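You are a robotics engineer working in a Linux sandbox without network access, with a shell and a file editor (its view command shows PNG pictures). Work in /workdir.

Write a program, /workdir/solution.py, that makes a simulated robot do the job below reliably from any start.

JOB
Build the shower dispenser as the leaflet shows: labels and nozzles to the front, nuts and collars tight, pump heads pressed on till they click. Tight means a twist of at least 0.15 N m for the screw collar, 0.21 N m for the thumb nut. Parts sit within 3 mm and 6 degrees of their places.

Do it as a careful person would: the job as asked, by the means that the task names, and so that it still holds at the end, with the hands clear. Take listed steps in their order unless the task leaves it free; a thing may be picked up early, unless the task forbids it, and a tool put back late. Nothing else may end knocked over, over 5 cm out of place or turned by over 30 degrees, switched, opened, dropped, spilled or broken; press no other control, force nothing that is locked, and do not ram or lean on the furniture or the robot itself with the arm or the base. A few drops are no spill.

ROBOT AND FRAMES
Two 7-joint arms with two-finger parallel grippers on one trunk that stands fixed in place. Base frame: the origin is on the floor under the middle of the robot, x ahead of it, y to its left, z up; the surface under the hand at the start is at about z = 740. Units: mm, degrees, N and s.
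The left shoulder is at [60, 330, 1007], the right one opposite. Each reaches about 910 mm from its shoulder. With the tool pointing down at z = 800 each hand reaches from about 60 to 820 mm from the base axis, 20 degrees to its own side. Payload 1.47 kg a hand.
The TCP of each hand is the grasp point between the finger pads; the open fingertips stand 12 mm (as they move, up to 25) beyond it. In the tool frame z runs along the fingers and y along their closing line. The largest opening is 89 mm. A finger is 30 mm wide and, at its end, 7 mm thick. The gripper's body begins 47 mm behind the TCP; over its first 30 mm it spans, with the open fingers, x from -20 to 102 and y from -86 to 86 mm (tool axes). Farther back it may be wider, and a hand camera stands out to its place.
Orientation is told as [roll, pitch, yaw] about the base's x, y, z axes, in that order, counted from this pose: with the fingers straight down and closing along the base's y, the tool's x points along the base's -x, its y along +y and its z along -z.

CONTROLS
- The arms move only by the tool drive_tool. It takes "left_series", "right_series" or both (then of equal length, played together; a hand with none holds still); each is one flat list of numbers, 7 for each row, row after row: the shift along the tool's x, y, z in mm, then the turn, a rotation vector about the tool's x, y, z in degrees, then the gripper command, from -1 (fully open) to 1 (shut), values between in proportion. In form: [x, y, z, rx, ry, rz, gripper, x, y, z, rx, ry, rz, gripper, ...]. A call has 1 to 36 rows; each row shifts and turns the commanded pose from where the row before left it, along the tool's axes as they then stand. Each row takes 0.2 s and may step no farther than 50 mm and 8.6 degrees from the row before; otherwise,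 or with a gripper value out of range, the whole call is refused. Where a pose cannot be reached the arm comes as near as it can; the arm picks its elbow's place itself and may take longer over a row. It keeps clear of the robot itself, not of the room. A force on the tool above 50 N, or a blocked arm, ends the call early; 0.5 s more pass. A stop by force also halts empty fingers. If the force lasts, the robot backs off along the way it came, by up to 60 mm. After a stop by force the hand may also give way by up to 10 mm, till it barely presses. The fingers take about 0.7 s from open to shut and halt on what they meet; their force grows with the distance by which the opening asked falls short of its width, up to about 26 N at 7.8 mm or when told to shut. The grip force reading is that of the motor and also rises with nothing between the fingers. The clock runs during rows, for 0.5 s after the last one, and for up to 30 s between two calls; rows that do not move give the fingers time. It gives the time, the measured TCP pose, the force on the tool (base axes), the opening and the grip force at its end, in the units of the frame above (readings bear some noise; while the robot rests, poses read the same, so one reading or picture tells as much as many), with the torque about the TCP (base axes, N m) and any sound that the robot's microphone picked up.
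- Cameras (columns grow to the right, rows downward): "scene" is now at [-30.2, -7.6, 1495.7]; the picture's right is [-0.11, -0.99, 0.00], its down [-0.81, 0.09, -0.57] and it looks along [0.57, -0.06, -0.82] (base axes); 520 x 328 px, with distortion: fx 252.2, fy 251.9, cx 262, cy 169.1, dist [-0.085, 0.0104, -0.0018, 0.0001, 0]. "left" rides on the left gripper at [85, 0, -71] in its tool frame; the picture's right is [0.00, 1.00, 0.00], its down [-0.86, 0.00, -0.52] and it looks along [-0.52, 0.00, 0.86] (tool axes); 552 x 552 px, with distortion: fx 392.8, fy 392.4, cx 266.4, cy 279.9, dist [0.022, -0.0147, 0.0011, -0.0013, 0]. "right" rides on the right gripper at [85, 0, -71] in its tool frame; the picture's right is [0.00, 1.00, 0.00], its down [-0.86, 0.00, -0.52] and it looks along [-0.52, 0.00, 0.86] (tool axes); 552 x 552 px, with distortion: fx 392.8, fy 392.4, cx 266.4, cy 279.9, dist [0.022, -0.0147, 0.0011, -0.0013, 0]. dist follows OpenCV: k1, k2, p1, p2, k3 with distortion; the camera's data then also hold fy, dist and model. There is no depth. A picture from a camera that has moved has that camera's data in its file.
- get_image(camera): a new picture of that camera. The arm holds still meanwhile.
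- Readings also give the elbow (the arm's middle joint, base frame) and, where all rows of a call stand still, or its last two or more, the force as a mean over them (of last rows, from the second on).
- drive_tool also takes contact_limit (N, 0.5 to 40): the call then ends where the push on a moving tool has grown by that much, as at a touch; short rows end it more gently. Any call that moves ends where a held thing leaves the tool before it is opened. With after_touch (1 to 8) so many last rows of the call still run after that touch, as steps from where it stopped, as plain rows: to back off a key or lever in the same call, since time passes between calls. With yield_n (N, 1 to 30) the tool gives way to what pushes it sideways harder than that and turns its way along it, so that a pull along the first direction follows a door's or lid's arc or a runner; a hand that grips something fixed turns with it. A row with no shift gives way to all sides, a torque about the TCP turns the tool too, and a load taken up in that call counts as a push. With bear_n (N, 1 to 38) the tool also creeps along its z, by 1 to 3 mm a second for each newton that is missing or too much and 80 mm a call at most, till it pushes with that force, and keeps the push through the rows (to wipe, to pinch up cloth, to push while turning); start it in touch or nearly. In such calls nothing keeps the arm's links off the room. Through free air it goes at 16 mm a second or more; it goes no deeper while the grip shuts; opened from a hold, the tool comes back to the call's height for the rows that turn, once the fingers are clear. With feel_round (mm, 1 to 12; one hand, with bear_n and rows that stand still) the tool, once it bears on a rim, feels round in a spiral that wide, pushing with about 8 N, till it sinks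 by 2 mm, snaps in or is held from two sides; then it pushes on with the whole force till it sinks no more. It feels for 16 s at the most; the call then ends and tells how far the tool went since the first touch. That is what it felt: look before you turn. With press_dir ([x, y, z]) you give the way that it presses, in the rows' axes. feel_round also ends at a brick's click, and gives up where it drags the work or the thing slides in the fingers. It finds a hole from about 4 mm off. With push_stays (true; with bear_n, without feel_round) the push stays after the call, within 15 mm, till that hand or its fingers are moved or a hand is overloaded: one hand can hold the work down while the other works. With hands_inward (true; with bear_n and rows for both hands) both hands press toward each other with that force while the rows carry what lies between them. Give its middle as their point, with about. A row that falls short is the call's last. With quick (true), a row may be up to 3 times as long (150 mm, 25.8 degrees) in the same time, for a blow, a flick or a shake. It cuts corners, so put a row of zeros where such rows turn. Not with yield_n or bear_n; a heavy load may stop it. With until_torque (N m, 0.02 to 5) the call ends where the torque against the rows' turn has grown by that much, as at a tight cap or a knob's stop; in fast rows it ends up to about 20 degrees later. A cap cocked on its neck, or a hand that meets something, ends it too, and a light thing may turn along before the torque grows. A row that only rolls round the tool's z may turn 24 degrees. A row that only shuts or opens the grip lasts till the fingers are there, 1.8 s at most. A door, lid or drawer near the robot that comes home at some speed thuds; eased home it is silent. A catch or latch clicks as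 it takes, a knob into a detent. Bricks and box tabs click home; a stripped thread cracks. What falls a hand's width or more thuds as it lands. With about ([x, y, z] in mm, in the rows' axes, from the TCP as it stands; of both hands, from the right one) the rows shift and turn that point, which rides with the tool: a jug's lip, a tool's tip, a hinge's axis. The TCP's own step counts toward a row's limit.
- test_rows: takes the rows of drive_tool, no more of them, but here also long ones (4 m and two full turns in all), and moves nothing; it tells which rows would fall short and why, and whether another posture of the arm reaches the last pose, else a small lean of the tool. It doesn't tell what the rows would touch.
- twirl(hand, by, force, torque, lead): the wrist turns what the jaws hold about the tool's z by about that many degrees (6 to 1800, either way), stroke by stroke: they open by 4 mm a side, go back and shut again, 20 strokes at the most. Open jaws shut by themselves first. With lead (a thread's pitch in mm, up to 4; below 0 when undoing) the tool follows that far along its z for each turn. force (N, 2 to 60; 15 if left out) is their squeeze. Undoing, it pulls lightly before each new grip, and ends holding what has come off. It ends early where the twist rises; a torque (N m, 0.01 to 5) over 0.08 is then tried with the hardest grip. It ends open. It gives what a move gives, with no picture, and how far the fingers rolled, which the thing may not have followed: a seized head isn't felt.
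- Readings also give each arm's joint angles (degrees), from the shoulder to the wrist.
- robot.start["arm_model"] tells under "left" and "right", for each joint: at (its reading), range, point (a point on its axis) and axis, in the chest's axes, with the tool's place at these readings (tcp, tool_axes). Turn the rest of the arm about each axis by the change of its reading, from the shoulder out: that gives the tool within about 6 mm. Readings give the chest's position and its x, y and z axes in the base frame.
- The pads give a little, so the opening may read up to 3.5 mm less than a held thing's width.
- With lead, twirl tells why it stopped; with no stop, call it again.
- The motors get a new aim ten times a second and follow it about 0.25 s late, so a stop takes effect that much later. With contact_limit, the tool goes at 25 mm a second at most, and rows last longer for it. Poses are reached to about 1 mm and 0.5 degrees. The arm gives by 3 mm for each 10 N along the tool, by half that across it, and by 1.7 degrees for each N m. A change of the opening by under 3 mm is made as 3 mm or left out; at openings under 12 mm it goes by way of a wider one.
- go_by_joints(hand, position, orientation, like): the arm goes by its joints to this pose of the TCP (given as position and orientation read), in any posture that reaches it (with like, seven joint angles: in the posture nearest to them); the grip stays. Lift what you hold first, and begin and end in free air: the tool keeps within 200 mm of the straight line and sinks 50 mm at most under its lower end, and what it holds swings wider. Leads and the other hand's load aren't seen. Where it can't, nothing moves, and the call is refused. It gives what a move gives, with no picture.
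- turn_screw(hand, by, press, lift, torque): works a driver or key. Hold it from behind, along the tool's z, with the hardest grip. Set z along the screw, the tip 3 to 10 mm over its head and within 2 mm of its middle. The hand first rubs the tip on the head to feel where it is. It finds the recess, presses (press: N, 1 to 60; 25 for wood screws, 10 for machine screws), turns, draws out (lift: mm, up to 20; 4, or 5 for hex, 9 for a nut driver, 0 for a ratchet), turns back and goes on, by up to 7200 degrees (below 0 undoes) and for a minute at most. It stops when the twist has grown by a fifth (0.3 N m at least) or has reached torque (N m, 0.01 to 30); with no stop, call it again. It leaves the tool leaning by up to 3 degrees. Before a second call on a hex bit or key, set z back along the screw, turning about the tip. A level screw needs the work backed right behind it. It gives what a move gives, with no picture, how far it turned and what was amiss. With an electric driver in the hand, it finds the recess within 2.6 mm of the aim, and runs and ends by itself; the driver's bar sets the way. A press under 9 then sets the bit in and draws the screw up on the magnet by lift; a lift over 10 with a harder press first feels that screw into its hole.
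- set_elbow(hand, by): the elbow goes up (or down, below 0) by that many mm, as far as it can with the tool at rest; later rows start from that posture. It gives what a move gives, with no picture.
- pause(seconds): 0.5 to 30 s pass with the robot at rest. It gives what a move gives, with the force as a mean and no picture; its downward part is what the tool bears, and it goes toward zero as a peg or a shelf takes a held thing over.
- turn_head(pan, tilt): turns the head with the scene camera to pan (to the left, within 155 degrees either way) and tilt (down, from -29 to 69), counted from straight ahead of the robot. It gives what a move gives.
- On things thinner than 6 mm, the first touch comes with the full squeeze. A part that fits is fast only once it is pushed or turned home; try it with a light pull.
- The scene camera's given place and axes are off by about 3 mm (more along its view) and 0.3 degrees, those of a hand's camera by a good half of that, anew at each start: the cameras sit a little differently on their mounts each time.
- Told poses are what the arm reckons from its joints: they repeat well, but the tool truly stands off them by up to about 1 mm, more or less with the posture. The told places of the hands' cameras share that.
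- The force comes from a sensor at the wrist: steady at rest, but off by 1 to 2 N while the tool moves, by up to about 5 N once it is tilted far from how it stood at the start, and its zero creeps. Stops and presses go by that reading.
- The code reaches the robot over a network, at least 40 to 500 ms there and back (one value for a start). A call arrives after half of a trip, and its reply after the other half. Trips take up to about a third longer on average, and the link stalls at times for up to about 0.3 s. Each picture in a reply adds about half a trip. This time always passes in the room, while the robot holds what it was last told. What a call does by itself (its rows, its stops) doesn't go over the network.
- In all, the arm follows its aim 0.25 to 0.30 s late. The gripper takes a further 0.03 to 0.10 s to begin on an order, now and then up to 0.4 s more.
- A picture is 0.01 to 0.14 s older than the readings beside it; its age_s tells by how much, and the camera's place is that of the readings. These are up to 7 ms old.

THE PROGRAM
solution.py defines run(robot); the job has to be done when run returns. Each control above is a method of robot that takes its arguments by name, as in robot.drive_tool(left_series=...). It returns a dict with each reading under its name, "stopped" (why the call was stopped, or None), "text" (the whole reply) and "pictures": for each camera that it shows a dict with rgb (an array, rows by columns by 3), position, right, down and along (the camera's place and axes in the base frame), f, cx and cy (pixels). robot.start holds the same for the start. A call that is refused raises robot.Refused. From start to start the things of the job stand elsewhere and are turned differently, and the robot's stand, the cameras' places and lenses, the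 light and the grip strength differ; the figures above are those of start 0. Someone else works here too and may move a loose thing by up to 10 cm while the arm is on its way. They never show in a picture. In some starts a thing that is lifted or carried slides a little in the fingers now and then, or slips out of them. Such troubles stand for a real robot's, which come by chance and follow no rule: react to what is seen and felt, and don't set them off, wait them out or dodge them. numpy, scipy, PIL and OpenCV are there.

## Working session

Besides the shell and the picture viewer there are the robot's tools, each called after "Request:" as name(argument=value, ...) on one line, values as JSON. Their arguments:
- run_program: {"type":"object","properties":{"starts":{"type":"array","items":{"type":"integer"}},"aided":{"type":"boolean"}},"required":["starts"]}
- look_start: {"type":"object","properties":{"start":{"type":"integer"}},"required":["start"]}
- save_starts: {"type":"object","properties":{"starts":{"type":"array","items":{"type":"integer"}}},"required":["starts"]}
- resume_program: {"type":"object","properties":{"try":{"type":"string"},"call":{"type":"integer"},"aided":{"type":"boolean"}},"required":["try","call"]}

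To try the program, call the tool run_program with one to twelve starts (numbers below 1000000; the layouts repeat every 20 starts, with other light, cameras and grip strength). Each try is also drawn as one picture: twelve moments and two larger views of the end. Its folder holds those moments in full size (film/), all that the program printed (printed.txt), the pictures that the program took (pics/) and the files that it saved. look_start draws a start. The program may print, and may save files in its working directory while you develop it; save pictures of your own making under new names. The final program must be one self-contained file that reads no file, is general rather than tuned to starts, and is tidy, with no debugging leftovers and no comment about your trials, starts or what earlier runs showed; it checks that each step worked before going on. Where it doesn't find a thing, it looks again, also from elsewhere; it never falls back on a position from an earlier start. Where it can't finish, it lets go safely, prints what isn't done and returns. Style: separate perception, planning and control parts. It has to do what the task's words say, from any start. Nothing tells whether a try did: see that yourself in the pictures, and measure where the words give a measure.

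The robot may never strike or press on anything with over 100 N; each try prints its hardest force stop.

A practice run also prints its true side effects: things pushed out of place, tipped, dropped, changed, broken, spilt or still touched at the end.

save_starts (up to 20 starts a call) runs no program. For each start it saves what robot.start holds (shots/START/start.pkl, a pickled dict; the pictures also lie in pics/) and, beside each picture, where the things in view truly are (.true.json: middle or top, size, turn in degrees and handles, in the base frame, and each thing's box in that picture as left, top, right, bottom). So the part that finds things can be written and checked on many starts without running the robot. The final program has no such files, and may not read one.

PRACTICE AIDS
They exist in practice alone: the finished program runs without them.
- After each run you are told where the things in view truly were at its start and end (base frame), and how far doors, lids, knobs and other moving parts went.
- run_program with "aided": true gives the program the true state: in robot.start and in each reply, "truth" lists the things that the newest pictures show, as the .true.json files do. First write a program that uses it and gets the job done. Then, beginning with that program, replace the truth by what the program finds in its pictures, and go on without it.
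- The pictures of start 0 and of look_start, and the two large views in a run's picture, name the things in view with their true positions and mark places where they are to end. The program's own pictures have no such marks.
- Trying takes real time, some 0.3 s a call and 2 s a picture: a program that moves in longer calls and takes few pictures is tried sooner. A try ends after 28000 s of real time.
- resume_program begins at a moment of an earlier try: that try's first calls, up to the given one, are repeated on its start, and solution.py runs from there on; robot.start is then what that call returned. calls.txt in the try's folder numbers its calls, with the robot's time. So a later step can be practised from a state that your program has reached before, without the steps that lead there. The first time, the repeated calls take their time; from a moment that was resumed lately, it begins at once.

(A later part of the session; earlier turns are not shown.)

```bash
cd /workdir; ls; ls runs | tail; wc -l src/*.py; cat dev/build.sh; cat dev/rec.py
```

```text
dev
pics
runs
shots
solution.py
src
start0
v
015_start14
015_start15
015_start16
015_start17
015_start18
015_start19
016_start0
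017_start0
018_start2
018_start4
  206 src/a_geometry.py
  240 src/b_models.py
  457 src/c_perception.py
  222 src/d_planning.py
  146 src/e_control.py
  379 src/f_job.py
 1650 total
#!/bin/bash
# dev/build.sh [final]
cd /workdir
if [ "$1" = final ]; then cat src/[a-z]_*.py | grep -v '#DEV$' > solution.py; else cat src/[a-z]_*.py dev/rec.py $1 > solution.py; fi
python3 -c "import ast;ast.parse(open('solution.py').read())"; wc -l solution.py


# ---- development recorder (never part of the final file)
import pickle as _pickle, time as _time
DEBUG = []
_trace = []; _count = [0]
def trace(*a):
    f = lambda v: np.array2string(np.round(v, 1) + 0.0, separator=',', suppress_small=True).replace(' ', '') if isinstance(v, np.ndarray) else '%.1f' % v if isinstance(v, float) else str(v)
    if _trace: _trace[0].write(f'{_count[0]} ' + ' '.join(map(f, a)) + '\n'); _trace[0].flush()
    elif VERBOSE: __builtins__.print(*map(f, a)) if hasattr(__builtins__, 'print') else __builtins__['print'](*map(f, a))
VERBOSE = False
def change(a, b, axes=None):
    R = np.eye(3) if axes is None else axes[:3, :3]
    return np.r_[(b - a)[:3, 3] @ R, turn_of(b @ inv(a)) @ R]
class Recorder:
    def __init__(s, robot):
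        s.robot = robot; s.Refused = robot.Refused; s.start = robot.start; s.file = open('log.pkl', 'wb')
        _trace.append(open('trace.txt', 'w'))
        s.put('start', {}, robot.start)
    def put(s, name, kw, r):
        if isinstance(r, dict):
            r = dict(r)
            if r.get('pictures'): r['pictures'] = {k: dict(p, rgb=np.asarray(p['rgb'])) for k, p in r['pictures'].items()}
            if r.get('heard') and 'click' not in str(r['heard']): trace('HEARD', r['heard'])
        _pickle.dump((name, kw, r), s.file); s.file.flush()
    def __getattr__(s, name):
        def call(**kw):
            _count[0] += 1
            try: r = getattr(s.robot, name)(**kw)
            except s.Refused as e:
                s.put(name, kw, 'REFUSED ' + str(e)); trace('REFUSED', name, e); raise
            s.put(name, kw, r); return r
        return call
_run = run
def run(robot):
    global print
    real = print
    def print(*a): real(*a); trace('PRINT', *a)
    _run(Recorder(robot))
```

```bash
cd /workdir; cat src/a_geometry.py src/b_models.py
```

```text
"""Builds the shower dispenser of the leaflet with two arms and their hand cameras.

The parts of this file: geometry, the models of the things and of the hand, perception, planning,
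control, and the job itself. Lengths are in mm, angles in degrees, poses are 4x4 frames.
"""
import copy
import functools
import itertools
from dataclasses import dataclass, field, replace

import cv2
import numpy as np
from numpy.linalg import inv, norm
from scipy.spatial import ConvexHull, cKDTree
from scipy.spatial.transform import Rotation

TABLE = 740.0
SIDE = {"left": 1, "right": -1}


class Trouble(Exception):
    """A step did not go as it should."""


# ======================================================================================
# Geometry
# ======================================================================================

def frame(position=(0, 0, 0), turn=(0, 0, 0)):
    """The pose at a position, turned by a rotation vector."""
    pose = np.eye(4)
    pose[:3, :3] = Rotation.from_rotvec(turn, degrees=True).as_matrix()
    pose[:3, 3] = position
    return pose


def tool_frame(position, roll=0.0, pitch=0.0, yaw=0.0):
    """The tool's pose, counted as the robot counts it."""
    pose = frame(position)
    turned = Rotation.from_euler("xyz", (roll, pitch, yaw), degrees=True).as_matrix()
    pose[:3, :3] = turned @ np.diag([-1.0, 1.0, -1.0])
    return pose


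def apply(pose, points):
    return np.asarray(points, float) @ pose[:3, :3].T + pose[:3, 3]


def raised(pose, by):
    return frame((0, 0, by)) @ pose


def turn_of(pose):
    return Rotation.from_matrix(pose[:3, :3]).as_rotvec(degrees=True)


def heading(vector):
    return float(np.degrees(np.arctan2(vector[1], vector[0])))


def wrapped(angle, period=360.0):
    return (angle + period / 2) % period - period / 2


def unit(vectors):
    return vectors / (norm(vectors, axis=-1, keepdims=True) + 1e-12)


def gap_between(a, b):
    """The distance and the angle between two poses."""
    return norm(a[:3, 3] - b[:3, 3]), norm(turn_of(inv(a) @ b))


def line(start, end, outward, polarity=0, step=2.0):
    """Rows of (point, tangent, outward, polarity) along an edge. Polarity 1: brighter outward."""
    start, end = np.array(start, float), np.array(end, float)
    count = max(2, int(norm(end - start) / step))
    along = (np.arange(count)[:, None] + 0.5) / count
    rest = np.tile([*unit(end - start), *outward, polarity], (count, 1))
    return np.c_[start + along * (end - start), rest]


def ring(radius, centre, polarity=0, count=20):
    """Edge rows round a level circle."""
    angle = np.arange(count) * 2 * np.pi / count
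    out = np.c_[np.cos(angle), np.sin(angle), np.zeros(count)]
    return np.c_[out * radius + centre, np.cross((0, 0, 1), out), out, np.full(count, polarity)]


class Hull:
    """A convex body, given by its corners."""

    def __init__(self, corners):
        self.corners = np.array(corners, float)
        self.planes = np.unique(ConvexHull(self.corners).equations.round(4), axis=0)
        self.low, self.high = self.corners.min(0), self.corners.max(0)

    def distance(self, points):
        """How far the points are outside the body (never too much); below zero inside."""
        return (points @ self.planes[:, :3].T + self.planes[:, 3]).max(1)

    def hides(self, eye, points, margin):
        """Which of the points the body, grown by the margin, hides from the eye."""
        start = self.planes[:, :3] @ eye + self.planes[:, 3] - margin
        slope = (points - eye) @ self.planes[:, :3].T
        crossing = -start / np.where(np.abs(slope) < 1e-9, 1e-9, slope)
        enters = np.where(slope <= -1e-9, crossing, 0).max(1)
        leaves = np.where(slope > -1e-9, crossing, 1).min(1)
        return np.maximum(enters, 0) < np.minimum(leaves, 1)


class Solid(Hull):
    """A rounded rectangle (or a circle) drawn upward through levels of (inset, z)."""

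    def __init__(self, half, radius, levels, tone, at=None, creases=(), step=2.5):
        self.radius, self.tone, self.creases, self.step = radius, tone, creases, step
        self.levels = np.array(levels, float)
        self.at = np.eye(4) if at is None else at
        self.inner = np.array([half[0] - radius, half[1] - radius, 0.0])
        self.core, self.out = self.outline(step)
        core, out = self.outline(max(radius / 3, 3.0), corners_only=True)
        rims = [core + (radius - inset) * out + (0, 0, z) for inset, z in self.levels]
        super().__init__(apply(self.at, np.vstack(rims)))
        self.skin, self.normals = self.surface()

    def outline(self, step, corners_only=False):
        """Points of the inner rectangle and the directions out to the outline, in order."""
        core, out = [], []
        count = int(np.clip(np.pi / 2 * self.radius / step, 3, 10))
        signs = np.array([(1, 1, 0), (-1, 1, 0), (-1, -1, 0), (1, -1, 0), (1, 1, 0)])
        for k in range(4):
            corner, onward = signs[k] * self.inner, (signs[k + 1] - signs[k]) * self.inner
            angles = (k + np.arange(count + 1) / count) * np.pi / 2
            directions = np.c_[np.cos(angles), np.sin(angles), 0 * angles]
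            core += [corner] * count
            out += list(directions[:-1])
            if norm(onward) > 0:
                pieces = 1 if corners_only else int(np.ceil(norm(onward) / step))
                core += [corner + onward * i / pieces for i in range(pieces)]
                out += [directions[-1]] * pieces
        return np.array(core), np.array(out)

    def face_normals(self, out):
        """The normals of the bottom, of each band and of the top, for each outline point."""
        bands = [unit(out * dz + (0, 0, inset)) for inset, dz in np.diff(self.levels, axis=0)]
        return [np.tile((0, 0, -1.0), (len(out), 1)), *bands, np.tile((0, 0, 1.0), (len(out), 1))]

    def surface(self):
        """Points all over the surface, with their normals."""
        step = max(self.step, 3.5)
        core, out = self.outline(step)
        faces, points, normals = self.face_normals(out), [], []
        for low, high, normal in zip(self.levels, self.levels[1:], faces[1:]):
            for inset, z in np.linspace(low, high, int(np.ceil((high[1] - low[1]) / step)) + 1):
                points.append(core + (self.radius - inset) * out + (0, 0, z))
                normals.append(normal)
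        for (inset, z), normal in ((self.levels[0], faces[0]), (self.levels[-1], faces[-1])):
            spans = [np.linspace(-h, h, int(2 * h / step) + 3) for h in self.inner[:2] + self.radius - inset]
            grid = np.array(list(itertools.product(*spans, [z])))
            grid = grid[norm(np.maximum(np.abs(grid) - self.inner, 0)[:, :2], axis=1) < self.radius - inset - 0.5]
            points.append(grid)
            normals.append(np.tile(normal[0], (len(grid), 1)))
        return apply(self.at, np.vstack(points)), np.vstack(normals) @ self.at[:3, :3].T

    def edges(self, eye):
        """Edge rows of the silhouette, and of the sharp rims, as the eye sees them."""
        eye = apply(inv(self.at), eye)
        faces, rows = self.face_normals(self.out), [np.zeros((0, 10))]
        tangent = np.cross((0, 0, 1), self.out)
        rims = [self.core + (self.radius - inset) * self.out + (0, 0, z) for inset, z in self.levels]
        for k, rim in enumerate(rims):
            below, above = [((eye - rim) * faces[j]).sum(1) > 0 for j in (k, k + 1)]
            shown = (below | above) if k in self.creases else (below != above)
            rows.append(np.c_[rim, tangent, faces[k] + faces[k + 1], np.zeros(len(rim))][shown])
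            if k + 1 == len(rims) or self.levels[k + 1, 1] - self.levels[k, 1] < 3:
                continue
            facing = ((eye - rim) * faces[k + 1]).sum(1)
            for i in np.flatnonzero((facing > 0) != (np.roll(facing, 1) > 0)):
                share = facing[i] / (facing[i] - facing[i - 1])
                out = unit(self.out[i] + share * (self.out[i - 1] - self.out[i]))
                core = self.core[i] + share * (self.core[i - 1] - self.core[i])
                ends = [core + (self.radius - inset) * out + (0, 0, z) for inset, z in self.levels[k:k + 2]]
                rows.append(line(*ends, out, step=self.step))
        return moved_edges(self.at, np.vstack(rows))


def moved_edges(pose, rows):
    turn = pose[:3, :3].T
    return np.c_[apply(pose, rows[:, :3]), rows[:, 3:6] @ turn, rows[:, 6:9] @ turn, rows[:, 9]]


def cylinder(radius, low, high, tone, bevel=(0, 0), **options):
    levels = [(bevel[0], low), (0, low + bevel[0]), (0, high - bevel[1]), (bevel[1], high)]
    levels = [level for i, level in enumerate(levels) if i == 0 or level != levels[i - 1]]
    options.setdefault("step", 1.5)
    return Solid((radius, radius), radius, levels, tone, **options)


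def block(x, y, z, tone, radius=1.0, **options):
    """A box with rounded upright edges, given by its spans."""
    at = options.pop("at", np.eye(4)) @ frame((np.mean(x), np.mean(y), 0))
    return Solid((np.ptp(x) / 2, np.ptp(y) / 2), radius, [(0, z[0]), (0, z[1])], tone, at, **options)


def box(x, y, z):
    return Hull(list(itertools.product(x, y, z)))


# ======================================================================================
# Models of the hand and of the things
# ======================================================================================

CAMERA_MOUNT = np.array([[0, -0.856357, -0.516384, 85], [1, 0, 0, 0], [0, -0.516384, 0.856357, -70], [0, 0, 0, 1]])
WIDEST = 88.9


def tip_reach(opening):
    """How far the fingertips stand beyond the TCP: they swing on links."""
    return np.sqrt(55 ** 2 - (35.465 - (WIDEST - opening) / 2) ** 2) - 30.14


@functools.lru_cache(maxsize=None)
def finger_hulls(opening):
    """The pads and links of both fingers, in the tool's frame."""
    tip, y = tip_reach(opening), opening / 2
    knuckle_y = np.interp(opening, (0, 26, 44, 89), (53, 66, 73, 88))
    knuckle_z = -np.interp(opening, (0, 26, 44, 89), (37, 43, 48, 67))
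    link = [(y + 1, tip - 38), (y + 15, tip - 32), (y + 20, tip - 40), (knuckle_y, knuckle_z),
            (knuckle_y - 8, knuckle_z - 14), (8, -50), (40, -80)]
    hulls = []
    for side in (1, -1):
        hulls += [box((-15, 15), (side * y, side * (y + 7)), (tip - 11, tip)),
                  box((-15, 15), (side * y, side * (y + 15)), (tip - 40, tip - 10.5)),
                  Hull([(x, side * ly, lz) for x in (-11, 11) for ly, lz in link])]
    return hulls


BODY_HULLS = [Hull([(x, y, z) for y in (-54, 54) for x, z in
                    ((-22, -46), (32, -46), (-38, -90), (38, -90), (-42, -160), (42, -160))]),
              box((-58, -30), (-18, 18), (-120, -80)),
              box((70, 113), (-18, 18), (-100, -62)),
              box((30, 113), (-14, 14), (-165, -95)),
              box((-50, 50), (-50, 50), (-300, -160))]


def finger_edges():
    """The outline of the fully open fingers, as the hand's camera sees it."""
    y, tip = WIDEST / 2, 11.9
    rows = np.vstack([line((-14.6, y, -14), (-14.6, y, 8), (-1, 0, 0), 1, 1),
                      line((-10, y, tip), (10, y, tip), (0, 0, 1), 1, 1),
                      line((15, y + 3, tip), (15, y + 6, tip), (0, 0, 1), 1, 0.5),
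                      line((15.42, y + 7.34, 1), (15.42, y + 7.34, 9), (0, 1, 0), 1, 1),
                      line((15.42, y + 8.19, -16), (15.42, y + 8.19, -6), (0, 1, 0), 1, 1)])
    return np.vstack([rows, rows * [1, -1, 1, 1, -1, 1, 1, -1, 1, 1]])


# A thing's frame has its origin under its middle, z up and -x to its front, as it stands in the
# dispenser. The base's frame has its origin on the table under the middle pocket.

@dataclass(eq=False)
class Grasp:
    hold: np.ndarray    # the tool's pose in the thing's frame
    width: float
    cost: float         # how much worse it is than the best way to hold the thing
    firm: bool = True   # whether it will do for fitting the thing, and not just for moving it


@dataclass
class Rest:
    """A way for a thing to rest on the table."""
    pose: np.ndarray    # relative to the table
    heights: tuple      # where level cuts show it best
    turns: float        # the range of headings that look different


@dataclass(eq=False)
class Kind:
    name: str
    solids: list
    rests: list                                  # the first one is how it is laid out
    marks: list = field(default_factory=list)    # (edge rows, normal) of holes and labels on faces
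    grasps: list = field(default_factory=list)
    period: float = 360.0                        # it fits just as well after this turn

    def __post_init__(self):
        self.skin = np.vstack([solid.skin for solid in self.solids])
        self.flesh = np.vstack([solid.skin - solid.normals * min(3, (solid.high - solid.low).min() / 2)
                                for solid in self.solids])[::2]
        self.tone = self.solids[0].tone
        self.centre = (self.skin.min(0) + self.skin.max(0)) / 2
        self.radius = norm(self.skin - self.centre, axis=1).max()
        self.grasps = sorted(filter(self.allows, self.grasps), key=lambda grasp: grasp.cost)
        self.alike = [frame(turn=(0, 0, yaw)) for yaw in np.arange(0, 360, self.period)]

    def allows(self, grasp):
        """Whether the hand touches the thing with its pads alone."""
        points = apply(inv(grasp.hold), self.skin)
        return all(hull.distance(points).min() > 0 for hull in finger_hulls(round(grasp.width + 1.5)) + BODY_HULLS)


@dataclass(eq=False)
class Thing:
    kind: Kind
    pose: np.ndarray
    front_known: bool = False

    @property
    def centre(self):
        return apply(self.pose, self.kind.centre)


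UP, DOWN = (0, 0, 1), (0, 0, -1)
ROUND = 15.0
TILTS = (0, -15, 15, -30, 30, -45, 45)
COLOURS = {"orange": 68.0, "green": 0.0, "blue": -68.0}    # each product's y on the base
POSTS = (122.0, -122.0)
HOLDER_PLACES = (-55.0, 0.0, 55.0)


def grasps(width, point, yaws=(0,), tilts=TILTS, shifts=(0, -6, 6, -12, 12), cost=0.0):
    """Grasps with the fingertips at a point, or shifted along their width, and tilted about it."""
    found = []
    for yaw, tilt, shift in itertools.product(yaws, tilts, shifts):
        off_middle = abs(shift - 8 * np.sin(np.radians(tilt)))
        if off_middle < 10:
            hold = tool_frame(point, 0, tilt, yaw) @ frame((shift, 0, -tip_reach(width)))
            found.append(Grasp(hold, width, cost + abs(tilt) / 8 + off_middle / 3))
    return found


def upright(heights, turns, z=0.0):
    return Rest(frame((0, 0, z)), heights, turns)


def base_kind():
    solids = [block((-66.3, 42), (-144, 144), (0, 22), "dark", 5, step=5),
              block((37.5, 41), (-133.5, 133.5), (22, 68), "other", step=5)]
    edges = []
    for y in POSTS:
        solids += [cylinder(7, 22, 106.5, "other", at=frame((0, y, 0)), step=3),
                   cylinder(3, 106.5, 126, "other", at=frame((0, y, 0)))]
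        edges.append(ring(3.9, (-49.5, np.sign(y) * 129, 22.8), -1, 12))
    for y in COLOURS.values():
        edges += [line((-50.5, y - 20, 22), (-50.5, y + 20, 22), (-1, 0, 0), 1, 3),
                  line((-45.5, y - 20, 21.3), (-45.5, y + 20, 21.3), (1, 0, 0), 1, 3)]
        for side in (-1, 1):
            edges += [line((-49.5, y + side * 21.75, 22), (-46.5, y + side * 21.75, 22), (0, side, 0), 1, 1),
                      line((-18, y + side * 23.8, 21.5), (18, y + side * 23.8, 21.5), (0, side, 0), 1, 4)]
    return Kind("base", solids, [upright((12,), 50)], [(np.vstack(edges), UP)])


def leaflet_kind():
    board = block((0, 3), (-210, 210), (0, 302), "paper", at=frame(turn=(0, 30, 0)), step=8)
    foot = block((-3, 188), (-210, 210), (0, 2), "other", step=14)
    return Kind("leaflet", [board, foot], [Rest(frame((-90, 0, 0)), (1,), 70)])


def bottle_kind(colour):
    body = Solid((23, 23), 4, [(1, 0), (0, 1), (0, 96.5), (3.5, 100)], colour, step=3)
    neck = cylinder(12, 100, 122, colour, (0, 0.7), step=2)
    return Kind(colour + " bottle", [body, neck], [upright((5, 94), 90)], [(ring(6.6, (0, 0, 122), 1), UP)],
                grasps(46, (0, 0, 76), (0, 90, 180, 270), shifts=(0, -8, 8)))


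def bar_kind():
    holes = [ring(13.5, (0, y, 5), 0, 28) for y in COLOURS.values()] + [ring(3.8, (0, y, 5), 0, 12) for y in POSTS]
    holds = grasps(40, (0, 0, -4), (90,), (0,), (0,)) + grasps(40, (0, 0, 1), (90,), TILTS[:5], (0,), cost=6)
    return Kind("locking bar", [block((-20, 20), (-137, 137), (0, 5), "pale", 5, step=4)],
                [upright((14,), 180, 11.8), upright((3,), 180)], [(np.vstack(holes), UP)], holds, 180)


def nut_kind():
    solids = [cylinder(13.8, 4, 14, "brass", (0.3, 0.3)), cylinder(7, 0, 4, "brass")]
    return Kind("thumb nut", solids, [upright((10,), 0)], [(ring(3.3, (0, 0, 14), 1, 12), UP)],
                grasps(27.4, (0, 0, 4.5)), ROUND)


def insert_kind():
    solids = [cylinder(11.5, 93.5, 95, "pale"), cylinder(7, 95, 108.5, "pale", (0, 1.2)),
              cylinder(4, 108.5, 128, "pale", (0, 0.7), creases=(2,)), cylinder(6, 62, 93.5, "pale"),
              cylinder(2.5, 0, 62, "pale")]
    return Kind("pump insert", solids, [], [], grasps(8, (0, 0, 111.5)), ROUND)


def collar_kind():
    return Kind("screw collar", [cylinder(16.3, 0, 16, "dark", (0.3, 0.7))], [upright((12,), 0)],
                [(ring(7.6, (0, 0, 16)), UP)], grasps(32.5, (0, 0, 4)), ROUND)


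def head_kind():
    nozzle = frame((0, 0, 13.4), (0, -90, 0))
    spout = nozzle @ frame((0, 0, 26), (0, -28, 0))
    solids = [cylinder(11, 0, 18.5, "pale", (0, 2), creases=(1, 2)),
              cylinder(3.3, 11, 27, "pale", at=nozzle), cylinder(3.1, 0, 7, "pale", at=spout)]
    across = grasps(22, (0, 0, 3.5), (0, 180)) + grasps(22, (0, 0, 3.5), (-15, 15, 165, 195), cost=1.5)
    awkward = (grasps(6.6, (-27, 0, 8), (0, 180), shifts=(0, -4, 4), cost=9)
               + grasps(44.6, (-11.3, 0, 7.5), (90, 270), (0, -20, 20, -30, 30, -40, 40), (0, -3, 3, -6, 6, -9, 9), 10))
    holds = across + [replace(grasp, firm=False) for grasp in awkward]
    return Kind("pump head", solids, [upright((13, 18), 360)], [(ring(4.2, (0, 0, 0), 1, 12), DOWN)], holds)


def tag_kind(colour):
    plate = block((-2, 2), (-21, 21), (0, 40), colour, 0.4, step=2, creases=(1,))
    holds = [grasp for z in (26, 30.5) for grasp in grasps(42, (0, 0, z), (0,), (-25, -32, -40, 45), (0, -6), z - 26)]
    return Kind(colour + " tag", [plate], [], [], holds, 180)


BASE, LEAFLET, BAR = base_kind(), leaflet_kind(), bar_kind()
NUT, INSERT, COLLAR, HEAD = nut_kind(), insert_kind(), collar_kind(), head_kind()
BOTTLES = {colour: bottle_kind(colour) for colour in COLOURS}
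TAGS = {colour: tag_kind(colour) for colour in COLOURS}
STAND = Kind("stand of the inserts", [block((-27, 27), (-79, 79), (0, 103), "wood", 2, step=5)],
             [upright((5, 98), 180)])
RACK = Kind("rack of the tags", [block((-18, 18), (-87, 87), (0, 19), "wood", 2, step=4)], [upright((10,), 180)])
BAR_REST = Kind("rest of the bar", [block((-25, 25), (y - 5, y + 5), (0, 11.5), "wood", step=3) for y in (-96.5, 96.5)]
                + [block((-6, 6), (-91, 91), (0, 3), "wood", step=3)], [])


@dataclass(eq=False)
class Step:
    """One part's place in the dispenser."""
    name: str
    kind: Kind
    seat: tuple             # in the base's frame
    entry: float            # this far above its seat, the part first meets what it goes on
    loose: float = 0.0      # this far above its seat, it is let go, screwed or pressed
    on: "Step" = None       # the part that it is centred on, if not the base
    lead: float = 0.0       # the pitch of its thread
    torque: float = 0.0
    clicks: bool = False
    part: Thing = None      # the part, once it is in place


def leaflet_steps():
    """The steps of the leaflet, in their order."""
    bottles = [Step(f"{c} bottle", BOTTLES[c], (0, y, 6), 16) for c, y in COLOURS.items()]
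    bar = Step("locking bar", BAR, (0, 0, 106.5), 21.5, 6)
    nuts = [Step(f"{side} thumb nut", NUT, (0, y, 111.5), 14.5, 5.8, lead=1.0, torque=0.3)
            for side, y in zip(SIDE, POSTS)]
    inserts = [Step(f"insert of the {b.name}", INSERT, (0, b.seat[1], 34.5), 93.5, on=b) for b in bottles]
    collars = [Step(f"collar of the {b.name}", COLLAR, (0, b.seat[1], 117), 45.5, 6.8, b, lead=3.0, torque=0.22)
               for b in bottles]
    heads = [Step(f"head of the {b.name}", HEAD, (0, b.seat[1], 150), 12.5, 8, insert, clicks=True)
             for b, insert in zip(bottles, inserts)]
    tags = [Step(f"{c} tag", TAGS[c], (-48, y, 6), 16) for c, y in COLOURS.items()]
    return [*bottles, bar, *nuts, *inserts, *collars, *heads, *tags]
```

```bash
cd /workdir; cat src/c_perception.py
```

```text
# ======================================================================================
# Perception
# ======================================================================================

# Each tone's mean and spread of log red/green, log blue/green and log green, relative to the table.
TONES = {"table": ((0.0, -0.01, -0.1), (0.03, 0.04, 0.3)),
         "pale": ((-0.06, 0.13, 0.05), (0.035, 0.05, 0.3)),
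         "dark": ((-0.06, 0.13, -1.0), (0.04, 0.06, 0.35)),
         "wood": ((0.17, -0.25, -0.35), (0.045, 0.08, 0.3)),
         "brass": ((0.18, -0.85, -0.45), (0.06, 0.22, 0.35)),
         "orange": ((0.40, -0.68, -0.55), (0.07, 0.2, 0.35)),
         "green": ((-0.38, -0.21, -0.55), (0.12, 0.08, 0.35)),
         "blue": ((-0.34, 0.47, -0.65), (0.11, 0.12, 0.35))}


class View:
    """One picture, its camera's pose, and what of the robot's own hand is in the way."""

    def __init__(self, picture, pose=None):
        if pose is None:
            pose = frame(picture["position"])
            axes = np.array([picture["right"], picture["down"], picture["along"]]).T
            pose[:3, :3] = Rotation.from_matrix(axes).as_matrix()
        self.pose, self.eye = pose, pose[:3, 3]
        self.focal = np.array([picture["f"], picture.get("fy", picture["f"])])
        self.middle = np.array([picture["cx"], picture["cy"]])
        self.dist = np.array(picture.get("dist", np.zeros(5)), float)
        self.rgb = np.asarray(picture["rgb"])[..., :3]
        self.smooth = cv2.GaussianBlur(self.rgb.astype(np.float32), (0, 0), 0.7)
        self.tones = {}
        self.open = np.zeros(self.rgb.shape[:2], np.uint8)
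        self.open[3:-3, 3:-3] = 1

    def without(self, pose, hulls):
        """The same view, with the pixels left out that show the hulls at that pose."""
        covered = np.zeros_like(self.open)
        for hull in hulls:
            corners = apply(pose, hull.corners)
            corners = corners[(corners - self.eye) @ self.pose[:3, 2] > 5]
            if len(corners) > 2:
                cv2.fillConvexPoly(covered, cv2.convexHull(self.project(corners).astype(np.int32)), 1)
        view = copy.copy(self)
        view.open = self.open & (1 - cv2.dilate(covered, np.ones((5, 5), np.uint8)))
        return view

    def project(self, points):
        local = (np.asarray(points) - self.eye) @ self.pose[:3, :3]
        depth = np.maximum(local[..., 2], 1.0)
        x, y = local[..., 0] / depth, local[..., 1] / depth
        k1, k2, p1, p2, k3 = self.dist
        r2 = np.minimum(x * x + y * y, 2.0)
        gain = 1 + r2 * (k1 + r2 * (k2 + r2 * k3))
        near = (x * x + y * y < 2.0)
        bent = [x * gain + near * (2 * p1 * x * y + p2 * (r2 + 2 * x * x)),
                y * gain + near * (p1 * (r2 + 2 * y * y) + 2 * p2 * x * y)]
        return np.clip(np.stack(bent, -1) * self.focal + self.middle, -1e4, 1e4)

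    @staticmethod
    def sample(image, pixels, how=cv2.INTER_LINEAR):
        """The image at pixels of any shape."""
        flat = pixels.reshape(-1, 2).astype(np.float32)
        padded = np.vstack([flat, np.zeros((256 - len(flat) % 256, 2), np.float32)])
        values = cv2.remap(image, padded.reshape(-1, 256, 2), None, how)
        return values.reshape(-1, *image.shape[2:])[:len(flat)].reshape(*pixels.shape[:-1], *image.shape[2:])

    def shows(self, points, others=(), pixels=None):
        """Which points are in the picture and hidden by none of the other things."""
        pixels = self.project(points) if pixels is None else pixels
        seen = self.sample(self.open, pixels, cv2.INTER_NEAREST) > 0
        index = np.flatnonzero(seen)
        u, v = pixels[index].T
        if not len(index):
            return seen
        middle = points[index].mean(0)
        spread, way = norm(points[index] - middle, axis=1).max(), middle - self.eye
        for other in others:
            nearest = self.eye + way * np.clip((other.centre - self.eye) @ way / (way @ way), 0, 1)
            if norm(other.centre - nearest) > other.kind.radius + spread:
                continue
            back = inv(other.pose)
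            for solid in other.kind.solids:
                outline = self.project(apply(other.pose, solid.corners))
                (left, top), (right, bottom) = outline.min(0) - 8, outline.max(0) + 8
                near = index[(u > left) & (u < right) & (v > top) & (v < bottom)]
                if len(near):
                    lifted = points[near] + 3 * unit(self.eye - points[near])
                    seen[near] &= ~solid.hides(apply(back, self.eye), apply(back, lifted), 0.8)
        return seen

    def classify(self, table):
        """Works out, for each pixel, how likely each tone is."""
        logs = np.log((self.smooth + 6) / (np.float32(table) + 6))
        colour = np.dstack([logs[..., 0] - logs[..., 1], logs[..., 2] - logs[..., 1], logs[..., 1]])
        odds = {}
        for tone, (mean, spread) in TONES.items():
            away = (((colour - np.float32(mean)) / np.float32(spread)) ** 2).sum(2)
            odds[tone] = (1 + away / 8) ** -5.5 / np.float32(np.prod(spread) ** 0.5)
        total = sum(odds.values())
        odds["paper"] = total - odds["table"] - odds["wood"]
        self.tones = {tone: np.uint8(np.clip(255 * value / total, 0, 255)) for tone, value in odds.items()}


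def table_colour(views):
    """The colour of the table in a camera's pictures: most of what they show of it is bare."""
    grid = np.array(list(itertools.product(np.arange(330.0, 700, 8), np.arange(-500.0, 500, 8), [TABLE])))
    return np.median(np.vstack([view.sample(view.smooth, view.project(grid[view.shows(grid)])) for view in views]), 0)


def visible_edges(thing, view, others):
    """The edge rows of a thing, in its own frame, that the view should show."""
    eye, solids = apply(inv(thing.pose), view.eye), thing.kind.solids
    groups = [(solid.edges(eye), solid) for solid in solids]
    groups += [(rows[unit(eye - rows[:, :3]) @ normal > 0.25], None) for rows, normal in thing.kind.marks]
    kept = []
    for rows, owner in groups:
        points = rows[:, :3] + (0 if owner else 3) * unit(eye - rows[:, :3])
        for solid in solids:
            if solid is not owner:
                seen = ~solid.hides(eye, points, 0.1)
                rows, points = rows[seen], points[seen]
        kept.append(rows)
    rows = np.vstack(kept)
    return rows[view.shows(apply(thing.pose, rows[:, :3]), others)] if len(rows) else rows


def find_edges(view, rows, reach):
    """Looks across each edge row for the picture's edge. Gives pixels, normals and strengths."""
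    pixels = view.project(rows[:, :3])
    along = unit(view.project(rows[:, :3] + 0.2 * rows[:, 3:6]) - pixels)
    across = np.c_[along[:, 1], -along[:, 0]]
    outward = view.project(rows[:, :3] + 0.2 * rows[:, 6:9]) - pixels
    across *= np.where((across * outward).sum(1) < 0, -1, 1)[:, None]
    steps = np.arange(-reach - 1, reach + 1.01, 0.5)
    path = pixels[:, None] + steps[None, :, None] * across[:, None]
    profile = sum(view.sample(view.smooth, path + k * along[:, None], cv2.INTER_CUBIC) for k in (-1, 0, 1)) / 3
    change, steps = profile[:, 2:] - profile[:, :-2], steps[1:-1]
    slope = np.where(rows[:, 9:] == 0, norm(change, axis=2) / 1.7, change.mean(2) * rows[:, 9:])
    is_peak = (slope[:, 1:-1] >= slope[:, :-2]) & (slope[:, 1:-1] > slope[:, 2:])
    merit = np.where(is_peak, slope[:, 1:-1] * np.exp(-0.5 * (steps[1:-1] / reach) ** 2), 0)
    best, each = merit.argmax(1) + 1, np.arange(len(rows))
    before, peak, after = (slope[each, best + k] for k in (-1, 0, 1))
    offset = steps[best] + 0.25 * (before - after) / np.minimum(before - 2 * peak + after, -1e-6)
    found = merit.max(1) > 0.8
    return pixels + np.where(found, offset, 0)[:, None] * across, across, np.where(found, peak, 0)


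@dataclass
class Fit:
    pose: np.ndarray
    support: float      # the share of the expected edges that the pictures show
    count: int          # how many edge points were looked for


def fit_pose(pose, views, edges_in, spread, reaches, pivot=(0, 0, 0), axes=None):
    """Shifts and turns a pose, within the spread, till its edges lie on those in the pictures.

    edges_in(pose, view) gives the edge rows. The spread is (x, y, z, rx, ry, rz), along the axes given.
    """
    spread = np.array(spread, float)
    free = np.flatnonzero(spread > 0)
    about = frame(apply(pose, pivot))
    about[:3, :3] = np.eye(3) if axes is None else axes[:3, :3]
    local = inv(about) @ pose

    def posed(values):
        change = np.zeros(6)
        change[free] = values
        return about @ frame(change[:3], change[3:]) @ local

    values, prior = np.zeros(len(free)), np.diag(spread[free] ** -2.0)
    for reach in reaches:
        here = posed(values)
        seen = [(view, edges_in(here, view)) for view in views]
        seen = [(view, rows, *find_edges(view, moved_edges(here, rows), reach)) for view, rows in seen if len(rows)]
        if not seen:
            return Fit(here, 0.0, 0)

        def misses(trial):
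            return np.concatenate([((view.project(apply(trial, rows[:, :3])) - pixels) * across).sum(1)
                                   for view, rows, pixels, across, _ in seen])

        miss, strength = misses(here), np.concatenate([item[4] for item in seen])
        slopes = np.stack([(misses(posed(values + 0.01 * e)) - miss) / 0.01 for e in np.eye(len(free))], 1)
        step = np.zeros(len(free))
        for share in (0.6, 0.4, 0.3, 0.2, 0.2):
            weight = np.minimum(strength / 5, 1) / (1 + ((miss + slopes @ step) / (reach * share)) ** 2) ** 2
            step = -np.linalg.solve((slopes.T * weight) @ slopes + prior, (slopes.T * weight) @ miss + prior @ values)
        values, miss = values + step, miss + slopes @ step
    return Fit(posed(values), float(np.mean((np.abs(miss) < 1.0) & (strength > 2))), len(miss))


def fit_thing(thing, views, others, spread, reaches=(8, 5, 3, 2, 2), axes=None):
    others = [other for other in others if other is not thing]
    views = [view for view in views if view.shows(apply(thing.pose, thing.kind.skin[::11])).any()]
    return fit_pose(thing.pose, views, lambda pose, view: visible_edges(Thing(thing.kind, pose), view, others),
                    spread, reaches, thing.kind.centre, axes)


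def fit_closely(thing, views, others, spread, axes=None, around=2.5):
    """Fits a thing to close pictures from several beginnings, as its edges may be taken for each other."""
    turn = np.eye(3) if axes is None else axes[:3, :3]
    fits = [fit_thing(thing, views, others, spread, (16, 10, 6, 4, 3, 2), axes)]
    for shift in [np.zeros(3), *np.diag(np.minimum(spread[:3], around)), *-np.diag(np.minimum(spread[:3], around))]:
        if not 0 < norm(shift) <= 1:
            begin = Thing(thing.kind, frame(turn @ shift) @ thing.pose)
            fits.append(fit_thing(begin, views, others, spread, (6, 4, 3, 2, 2), axes))
    return max(fits, key=lambda fit: fit.support)


def fit_together(things, views, others, spread):
    """Fits things that are joined as one body, and moves them all."""
    local = [inv(things[0].pose) @ thing.pose for thing in things]

    def edges_in(pose, view):
        posed = [Thing(thing.kind, pose @ place) for thing, place in zip(things, local)]
        return np.vstack([moved_edges(place, visible_edges(one, view, [o for o in posed if o is not one] + others))
                          for one, place in zip(posed, local)])

    fit = fit_pose(things[0].pose, views, edges_in, spread, (7, 4, 3, 2))
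    for thing, place in zip(things, local):
        thing.pose = fit.pose @ place
    return fit


def fit_held(thing, view, tool):
    """Where a held thing is: where it was in the fingers, unless the picture shows that it has slid."""
    kept = fit_thing(thing, [view], [], (0.25, 0.1, 0.15, 0, 0.2, 0.5), (3, 2, 2), tool)
    slid = fit_closely(thing, [view], [], (5, 0.3, 5, 0.5, 6, 2), tool, 5)
    trace(f"held {kept.support:.2f} {slid.support:.2f}", change(thing.pose, kept.pose, tool), change(thing.pose, slid.pose, tool))  #DEV
    return slid if slid.support > kept.support + 0.12 else kept


def camera_mount(pictures):
    """Where a hand's camera really sits on its tool, from the open fingers in its pictures."""
    rows = finger_edges()
    fit = fit_pose(np.eye(4), [View(picture, CAMERA_MOUNT) for picture in pictures], lambda pose, view: rows,
                   np.array((2, 2, 2, 0.15, 0.15, 0.15)) / np.sqrt(len(pictures)), (20, 20, 10, 5, 3, 2))
    return inv(fit.pose) @ CAMERA_MOUNT


def colour_match(thing, views, others):
    """How well the pictures show the thing's tones where its surface should be, from 0 to 1."""
    total = weight = 0.0
    for solid in thing.kind.solids:
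        if solid.tone != thing.kind.tone:
            continue
        normals = solid.normals @ thing.pose[:3, :3].T
        points = apply(thing.pose, solid.skin)
        stride = len(points) // 1500 + 1
        points, normals = points[::stride], normals[::stride]
        inner = points + unit(apply(thing.pose, (solid.low + solid.high) / 2) - points)
        for view in views:
            facing = (unit(view.eye - points) * normals).sum(1)
            seen = (facing > 0.3) & view.shows(points, [other for other in others if other is not thing])
            share = facing[seen] * stride / norm(view.eye - thing.centre) ** 2
            total += share @ view.sample(view.tones[solid.tone], view.project(inner[seen])) / 255
            weight += share.sum()
    return total / weight if weight else 0.0


def colour_spill(thing, views, others):
    """How much of the thing's tone the pictures show just outside its outline, from 0 to 1."""
    values = [np.zeros(1)]
    for view in views:
        rows = visible_edges(Thing(thing.kind, thing.pose), view, [o for o in others if o is not thing])
        rows = moved_edges(thing.pose, rows)
        out = unit(np.cross(rows[:, 3:6], rows[:, :3] - view.eye))
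        beside = rows[:, :3] + 4 * out * np.sign((out * rows[:, 6:9]).sum(1))[:, None]
        beyond = beside + 2 * thing.kind.radius * unit(beside - view.eye)
        clear = view.shows(beyond, [thing]) if len(rows) else []
        values.append(view.sample(view.tones[thing.kind.tone], view.project(beside[clear])) / 255)
    return np.concatenate(values).mean()


class Slice:
    """What the pictures show on a level plane: a map for each tone, seen from above."""

    CELL = 2.0

    def __init__(self, views, others, height, area):
        (x0, x1), (y0, y1) = area
        x, y = np.meshgrid(np.arange(x0, x1, self.CELL), np.arange(y0, y1, self.CELL), indexing="ij")
        self.points = np.dstack([x, y, np.full_like(x, TABLE + height)])
        flat, self.looks = self.points.reshape(-1, 3), []
        for view in views:
            pixels = view.project(flat)
            index = np.flatnonzero(view.shows(flat, others, pixels))
            self.looks.append((view, index, pixels[index], norm(flat[index] - view.eye, axis=1) ** -3.0))

    def tone(self, tone):
        """The tone's likelihood in each cell, and which cells were seen at all."""
        total, weight = np.zeros((2, self.points[..., 0].size))
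        for view, index, pixels, share in self.looks:
            total[index] += share * view.sample(view.tones[tone], pixels) / 255
            weight[index] += share
        shape = self.points.shape[:2]
        return np.float32(total / (weight + 1e-15)).reshape(shape), np.float32(weight > 0).reshape(shape)


def stencils(kind, pose, height):
    """The cells inside a resting thing at a height, and those of a band round it."""
    cells = int((kind.radius + 12) / Slice.CELL)
    x, y = np.mgrid[-cells:cells + 1, -cells:cells + 1] * Slice.CELL
    points = apply(inv(pose), np.c_[x.ravel(), y.ravel(), np.full(x.size, height)])
    away = np.min([solid.distance(points) for solid in kind.solids], 0).reshape(x.shape)
    return np.float32(away < 0.3), np.float32((away > 4) & (away < 11))


def likely_poses(kind, rest, levels, count, allowed):
    """The best few poses, by tone alone, of a kind that rests in a given way."""
    yaws = np.arange(-rest.turns / 2, rest.turns / 2 + 0.1, min(15.0, 600 / kind.radius))
    scores = np.zeros((len(yaws), *levels[0].points.shape[:2]), np.float32)
    for level, height in zip(levels, rest.heights):
        maps = level.tone(kind.tone)
        for sign, shape in zip((1, -1), stencils(kind, rest.pose, height)):
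            for score, yaw in zip(scores, yaws):
                turn = cv2.getRotationMatrix2D((len(shape) // 2,) * 2, float(yaw), 1)
                turned = cv2.warpAffine(shape, turn, shape.shape)
                total, cover = (cv2.filter2D(image, -1, turned, borderType=cv2.BORDER_CONSTANT) for image in maps)
                score += sign * total / np.maximum(cover, 0.7 * turned.sum()) / len(levels)
    places = levels[0].points * (1, 1, 0) + (0, 0, TABLE)
    best, which, poses = scores.max(0) * allowed(places), scores.argmax(0), []
    while len(poses) < count and best.max() > 0.15:
        cell = np.unravel_index(best.argmax(), best.shape)
        poses.append(frame(places[cell], (0, 0, yaws[which[cell]])) @ rest.pose)
        best[norm(places - places[cell], axis=2) < 18] = 0
    return poses


def overlaps(thing, other):
    """Whether two things would take up the same room."""
    if norm(thing.centre - other.centre) > thing.kind.radius + other.kind.radius:
        return False
    points = apply(inv(other.pose) @ thing.pose, thing.kind.flesh)
    return sum((solid.distance(points) < 0).sum() for solid in other.kind.solids) > 3


def judged(thing, views, others, spread, reaches=(8, 5, 4, 3, 2, 2), axes=None):
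    """Fits a guessed thing to the pictures. Gives its merit, from 0 to 1, and its pose."""
    others = [other for other in others if other is not thing]
    fit = fit_thing(thing, views, others, spread, reaches, axes)
    fitted = Thing(thing.kind, fit.pose)
    colour = colour_match(fitted, views, others) * (1 - colour_spill(fitted, views, others))
    return fit.support * colour * min(fit.count / 40, 1), fit.pose


def label_evidence(bottle, views, others):
    """For each side of a bottle: how much it looks like the label's side, or None if it is not seen."""
    label = np.array(list(itertools.product([-23.0], np.linspace(-13, 13, 7), np.linspace(53, 83, 7))))
    bare = np.array(list(itertools.product([-23.0], np.linspace(-16, 16, 7), (30, 36, 42, 92, 94))))
    others, sides = [other for other in others if other is not bottle], []
    for yaw in (0, 90, 180, 270):
        pose, best, contrast = bottle.pose @ frame(turn=(0, 0, yaw)), 0.0, None
        for view in views:
            way = view.eye - apply(pose, label.mean(0))
            facing = -unit(way) @ pose[:3, 0]
            patches = [points[view.shows(points, others)] for points in (apply(pose, label), apply(pose, bare))]
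            worth = facing / norm(way) * len(patches[0]) / len(label)
            if facing > 0.15 and len(patches[0]) >= 15 and len(patches[1]) >= 7 and worth > max(best, 2.5e-4):
                inside, outside = (view.sample(view.tones[bottle.kind.tone], view.project(p)).mean() for p in patches)
                if outside > 130:
                    best, contrast = worth, 1 - inside / outside
        sides.append(contrast)
    return sides


class World:
    """The things on the table, as the pictures have shown them."""

    AREA = ((120, 1000), (-780, 780))
    ENOUGH = 0.2        # the merit from which a thing counts as seen

    def __init__(self, views):
        self.things = []
        level = Slice(views, [], 0, self.AREA)
        bare = cv2.morphologyEx(np.uint8(level.tone("table")[0] > 0.75), cv2.MORPH_OPEN, np.ones((15, 15)))
        _, labels, stats, _ = cv2.connectedComponentsWithStats(bare)
        corners = level.points[labels == 1 + stats[1:, cv2.CC_STAT_AREA].argmax()]
        self.table = ConvexHull(corners[:, :2]).equations

    def inside_table(self, points):
        """How far the points are within the table's edges."""
        return -(points[..., :2] @ self.table[:, :2].T + self.table[:, 2]).max(-1)

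    def is_free(self, places):
        """Which places on the table are taken by no known thing."""
        flat = places.reshape(-1, 3)
        free = self.inside_table(flat) > 0
        for thing in self.things:
            near = np.flatnonzero(norm((flat - thing.centre)[:, :2], axis=1) < thing.kind.radius + 6)
            for solid, height in itertools.product(thing.kind.solids, (1, 13)):
                free[near] &= solid.distance(apply(inv(thing.pose), flat[near] + (0, 0, height))) > 5
        return free.reshape(places.shape[:-1])

    def of(self, kind):
        return [thing for thing in self.things if thing.kind is kind]

    def forget(self, thing):
        self.things = [other for other in self.things if other is not thing]

    def adopt(self, guesses, count, views, spread):
        """Fits the guessed things, and adds the best ones that the pictures bear out."""
        fits = [(*judged(guess, views, self.things, spread), guess.kind) for guess in guesses]
        found = []
        for merit, pose, kind in sorted(fits, key=lambda fit: -fit[0]):
            thing = Thing(kind, pose)
            thing.merit = merit; DEBUG.append(thing)  #DEV
            if merit > self.ENOUGH and len(found) < count:
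                if not any(overlaps(thing, other) for other in self.things):
                    found.append(thing)
                    self.things.append(thing)
        return found

    def search(self, kind, count, views, rests, area=AREA):
        """Looks on the table till so many things of a kind are known."""
        missing, guesses = count - len(self.of(kind)), []
        for rest in rests if missing > 0 else []:
            levels = [Slice(views, self.things, height, area) for height in rest.heights]
            guesses += [Thing(kind, pose) for pose in likely_poses(kind, rest, levels, missing + 3, self.is_free)]
        return self.adopt(guesses, missing, views, (6, 6, 1, 0, 0, 8))

    def search_holder(self, holder_kind, kinds, height, views):
        """Tells by their tones what stands in the places of a stand or rack."""
        for holder, y in itertools.product(self.of(holder_kind), HOLDER_PLACES):
            guesses = [Thing(kind, holder.pose @ frame((0, y, height))) for kind in kinds]
            matches = [colour_match(guess, views, self.things) for guess in guesses]
            best = guesses[int(np.argmax(matches))]
            best.merit = max(matches); DEBUG.append(best)  #DEV
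            if max(matches) > 0.3 and not any(overlaps(best, other) for other in self.things if other is not holder):
                self.things.append(best)

    def take_stock(self, views, scene):
        """Looks for every thing that is not yet known, the large ones first."""
        self.search(BASE, 1, views, BASE.rests)
        self.search(LEAFLET, 1, views + [scene], LEAFLET.rests)
        for kind in (STAND, RACK, *BOTTLES.values()):
            self.search(kind, 1, views, kind.rests[:1])
        self.search_holder(STAND, [INSERT], 10, views)
        self.search_holder(RACK, TAGS.values(), 5, views)
        for bar in self.search(BAR, 1, views, BAR.rests[:1]):
            if not self.of(BAR_REST):
                self.things.append(Thing(BAR_REST, raised(bar.pose, TABLE - bar.pose[2, 3])))
        for kind, count in ((NUT, 2), (COLLAR, 3), (HEAD, 3)):
            self.search(kind, count, views, kind.rests[:1])

    def find_label(self, bottle, views):
        """Turns a bottle's frame to its label, if that can be told. Gives the sides not seen."""
        sides = label_evidence(bottle, views, self.things)
        unseen = [k for k, side in enumerate(sides) if side is None]
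        best = int(np.argmax([side or 0.0 for side in sides]))
        if (sides[best] or 0.0) > 0.5 or len(unseen) == 1:
            side = best if (sides[best] or 0.0) > 0.5 else unseen[0]
            bottle.pose, bottle.front_known = bottle.pose @ frame(turn=(0, 0, 90 * side)), True
            return []
        return [bottle.pose @ frame(turn=(0, 0, 90 * k)) for k in unseen or range(4)]
```

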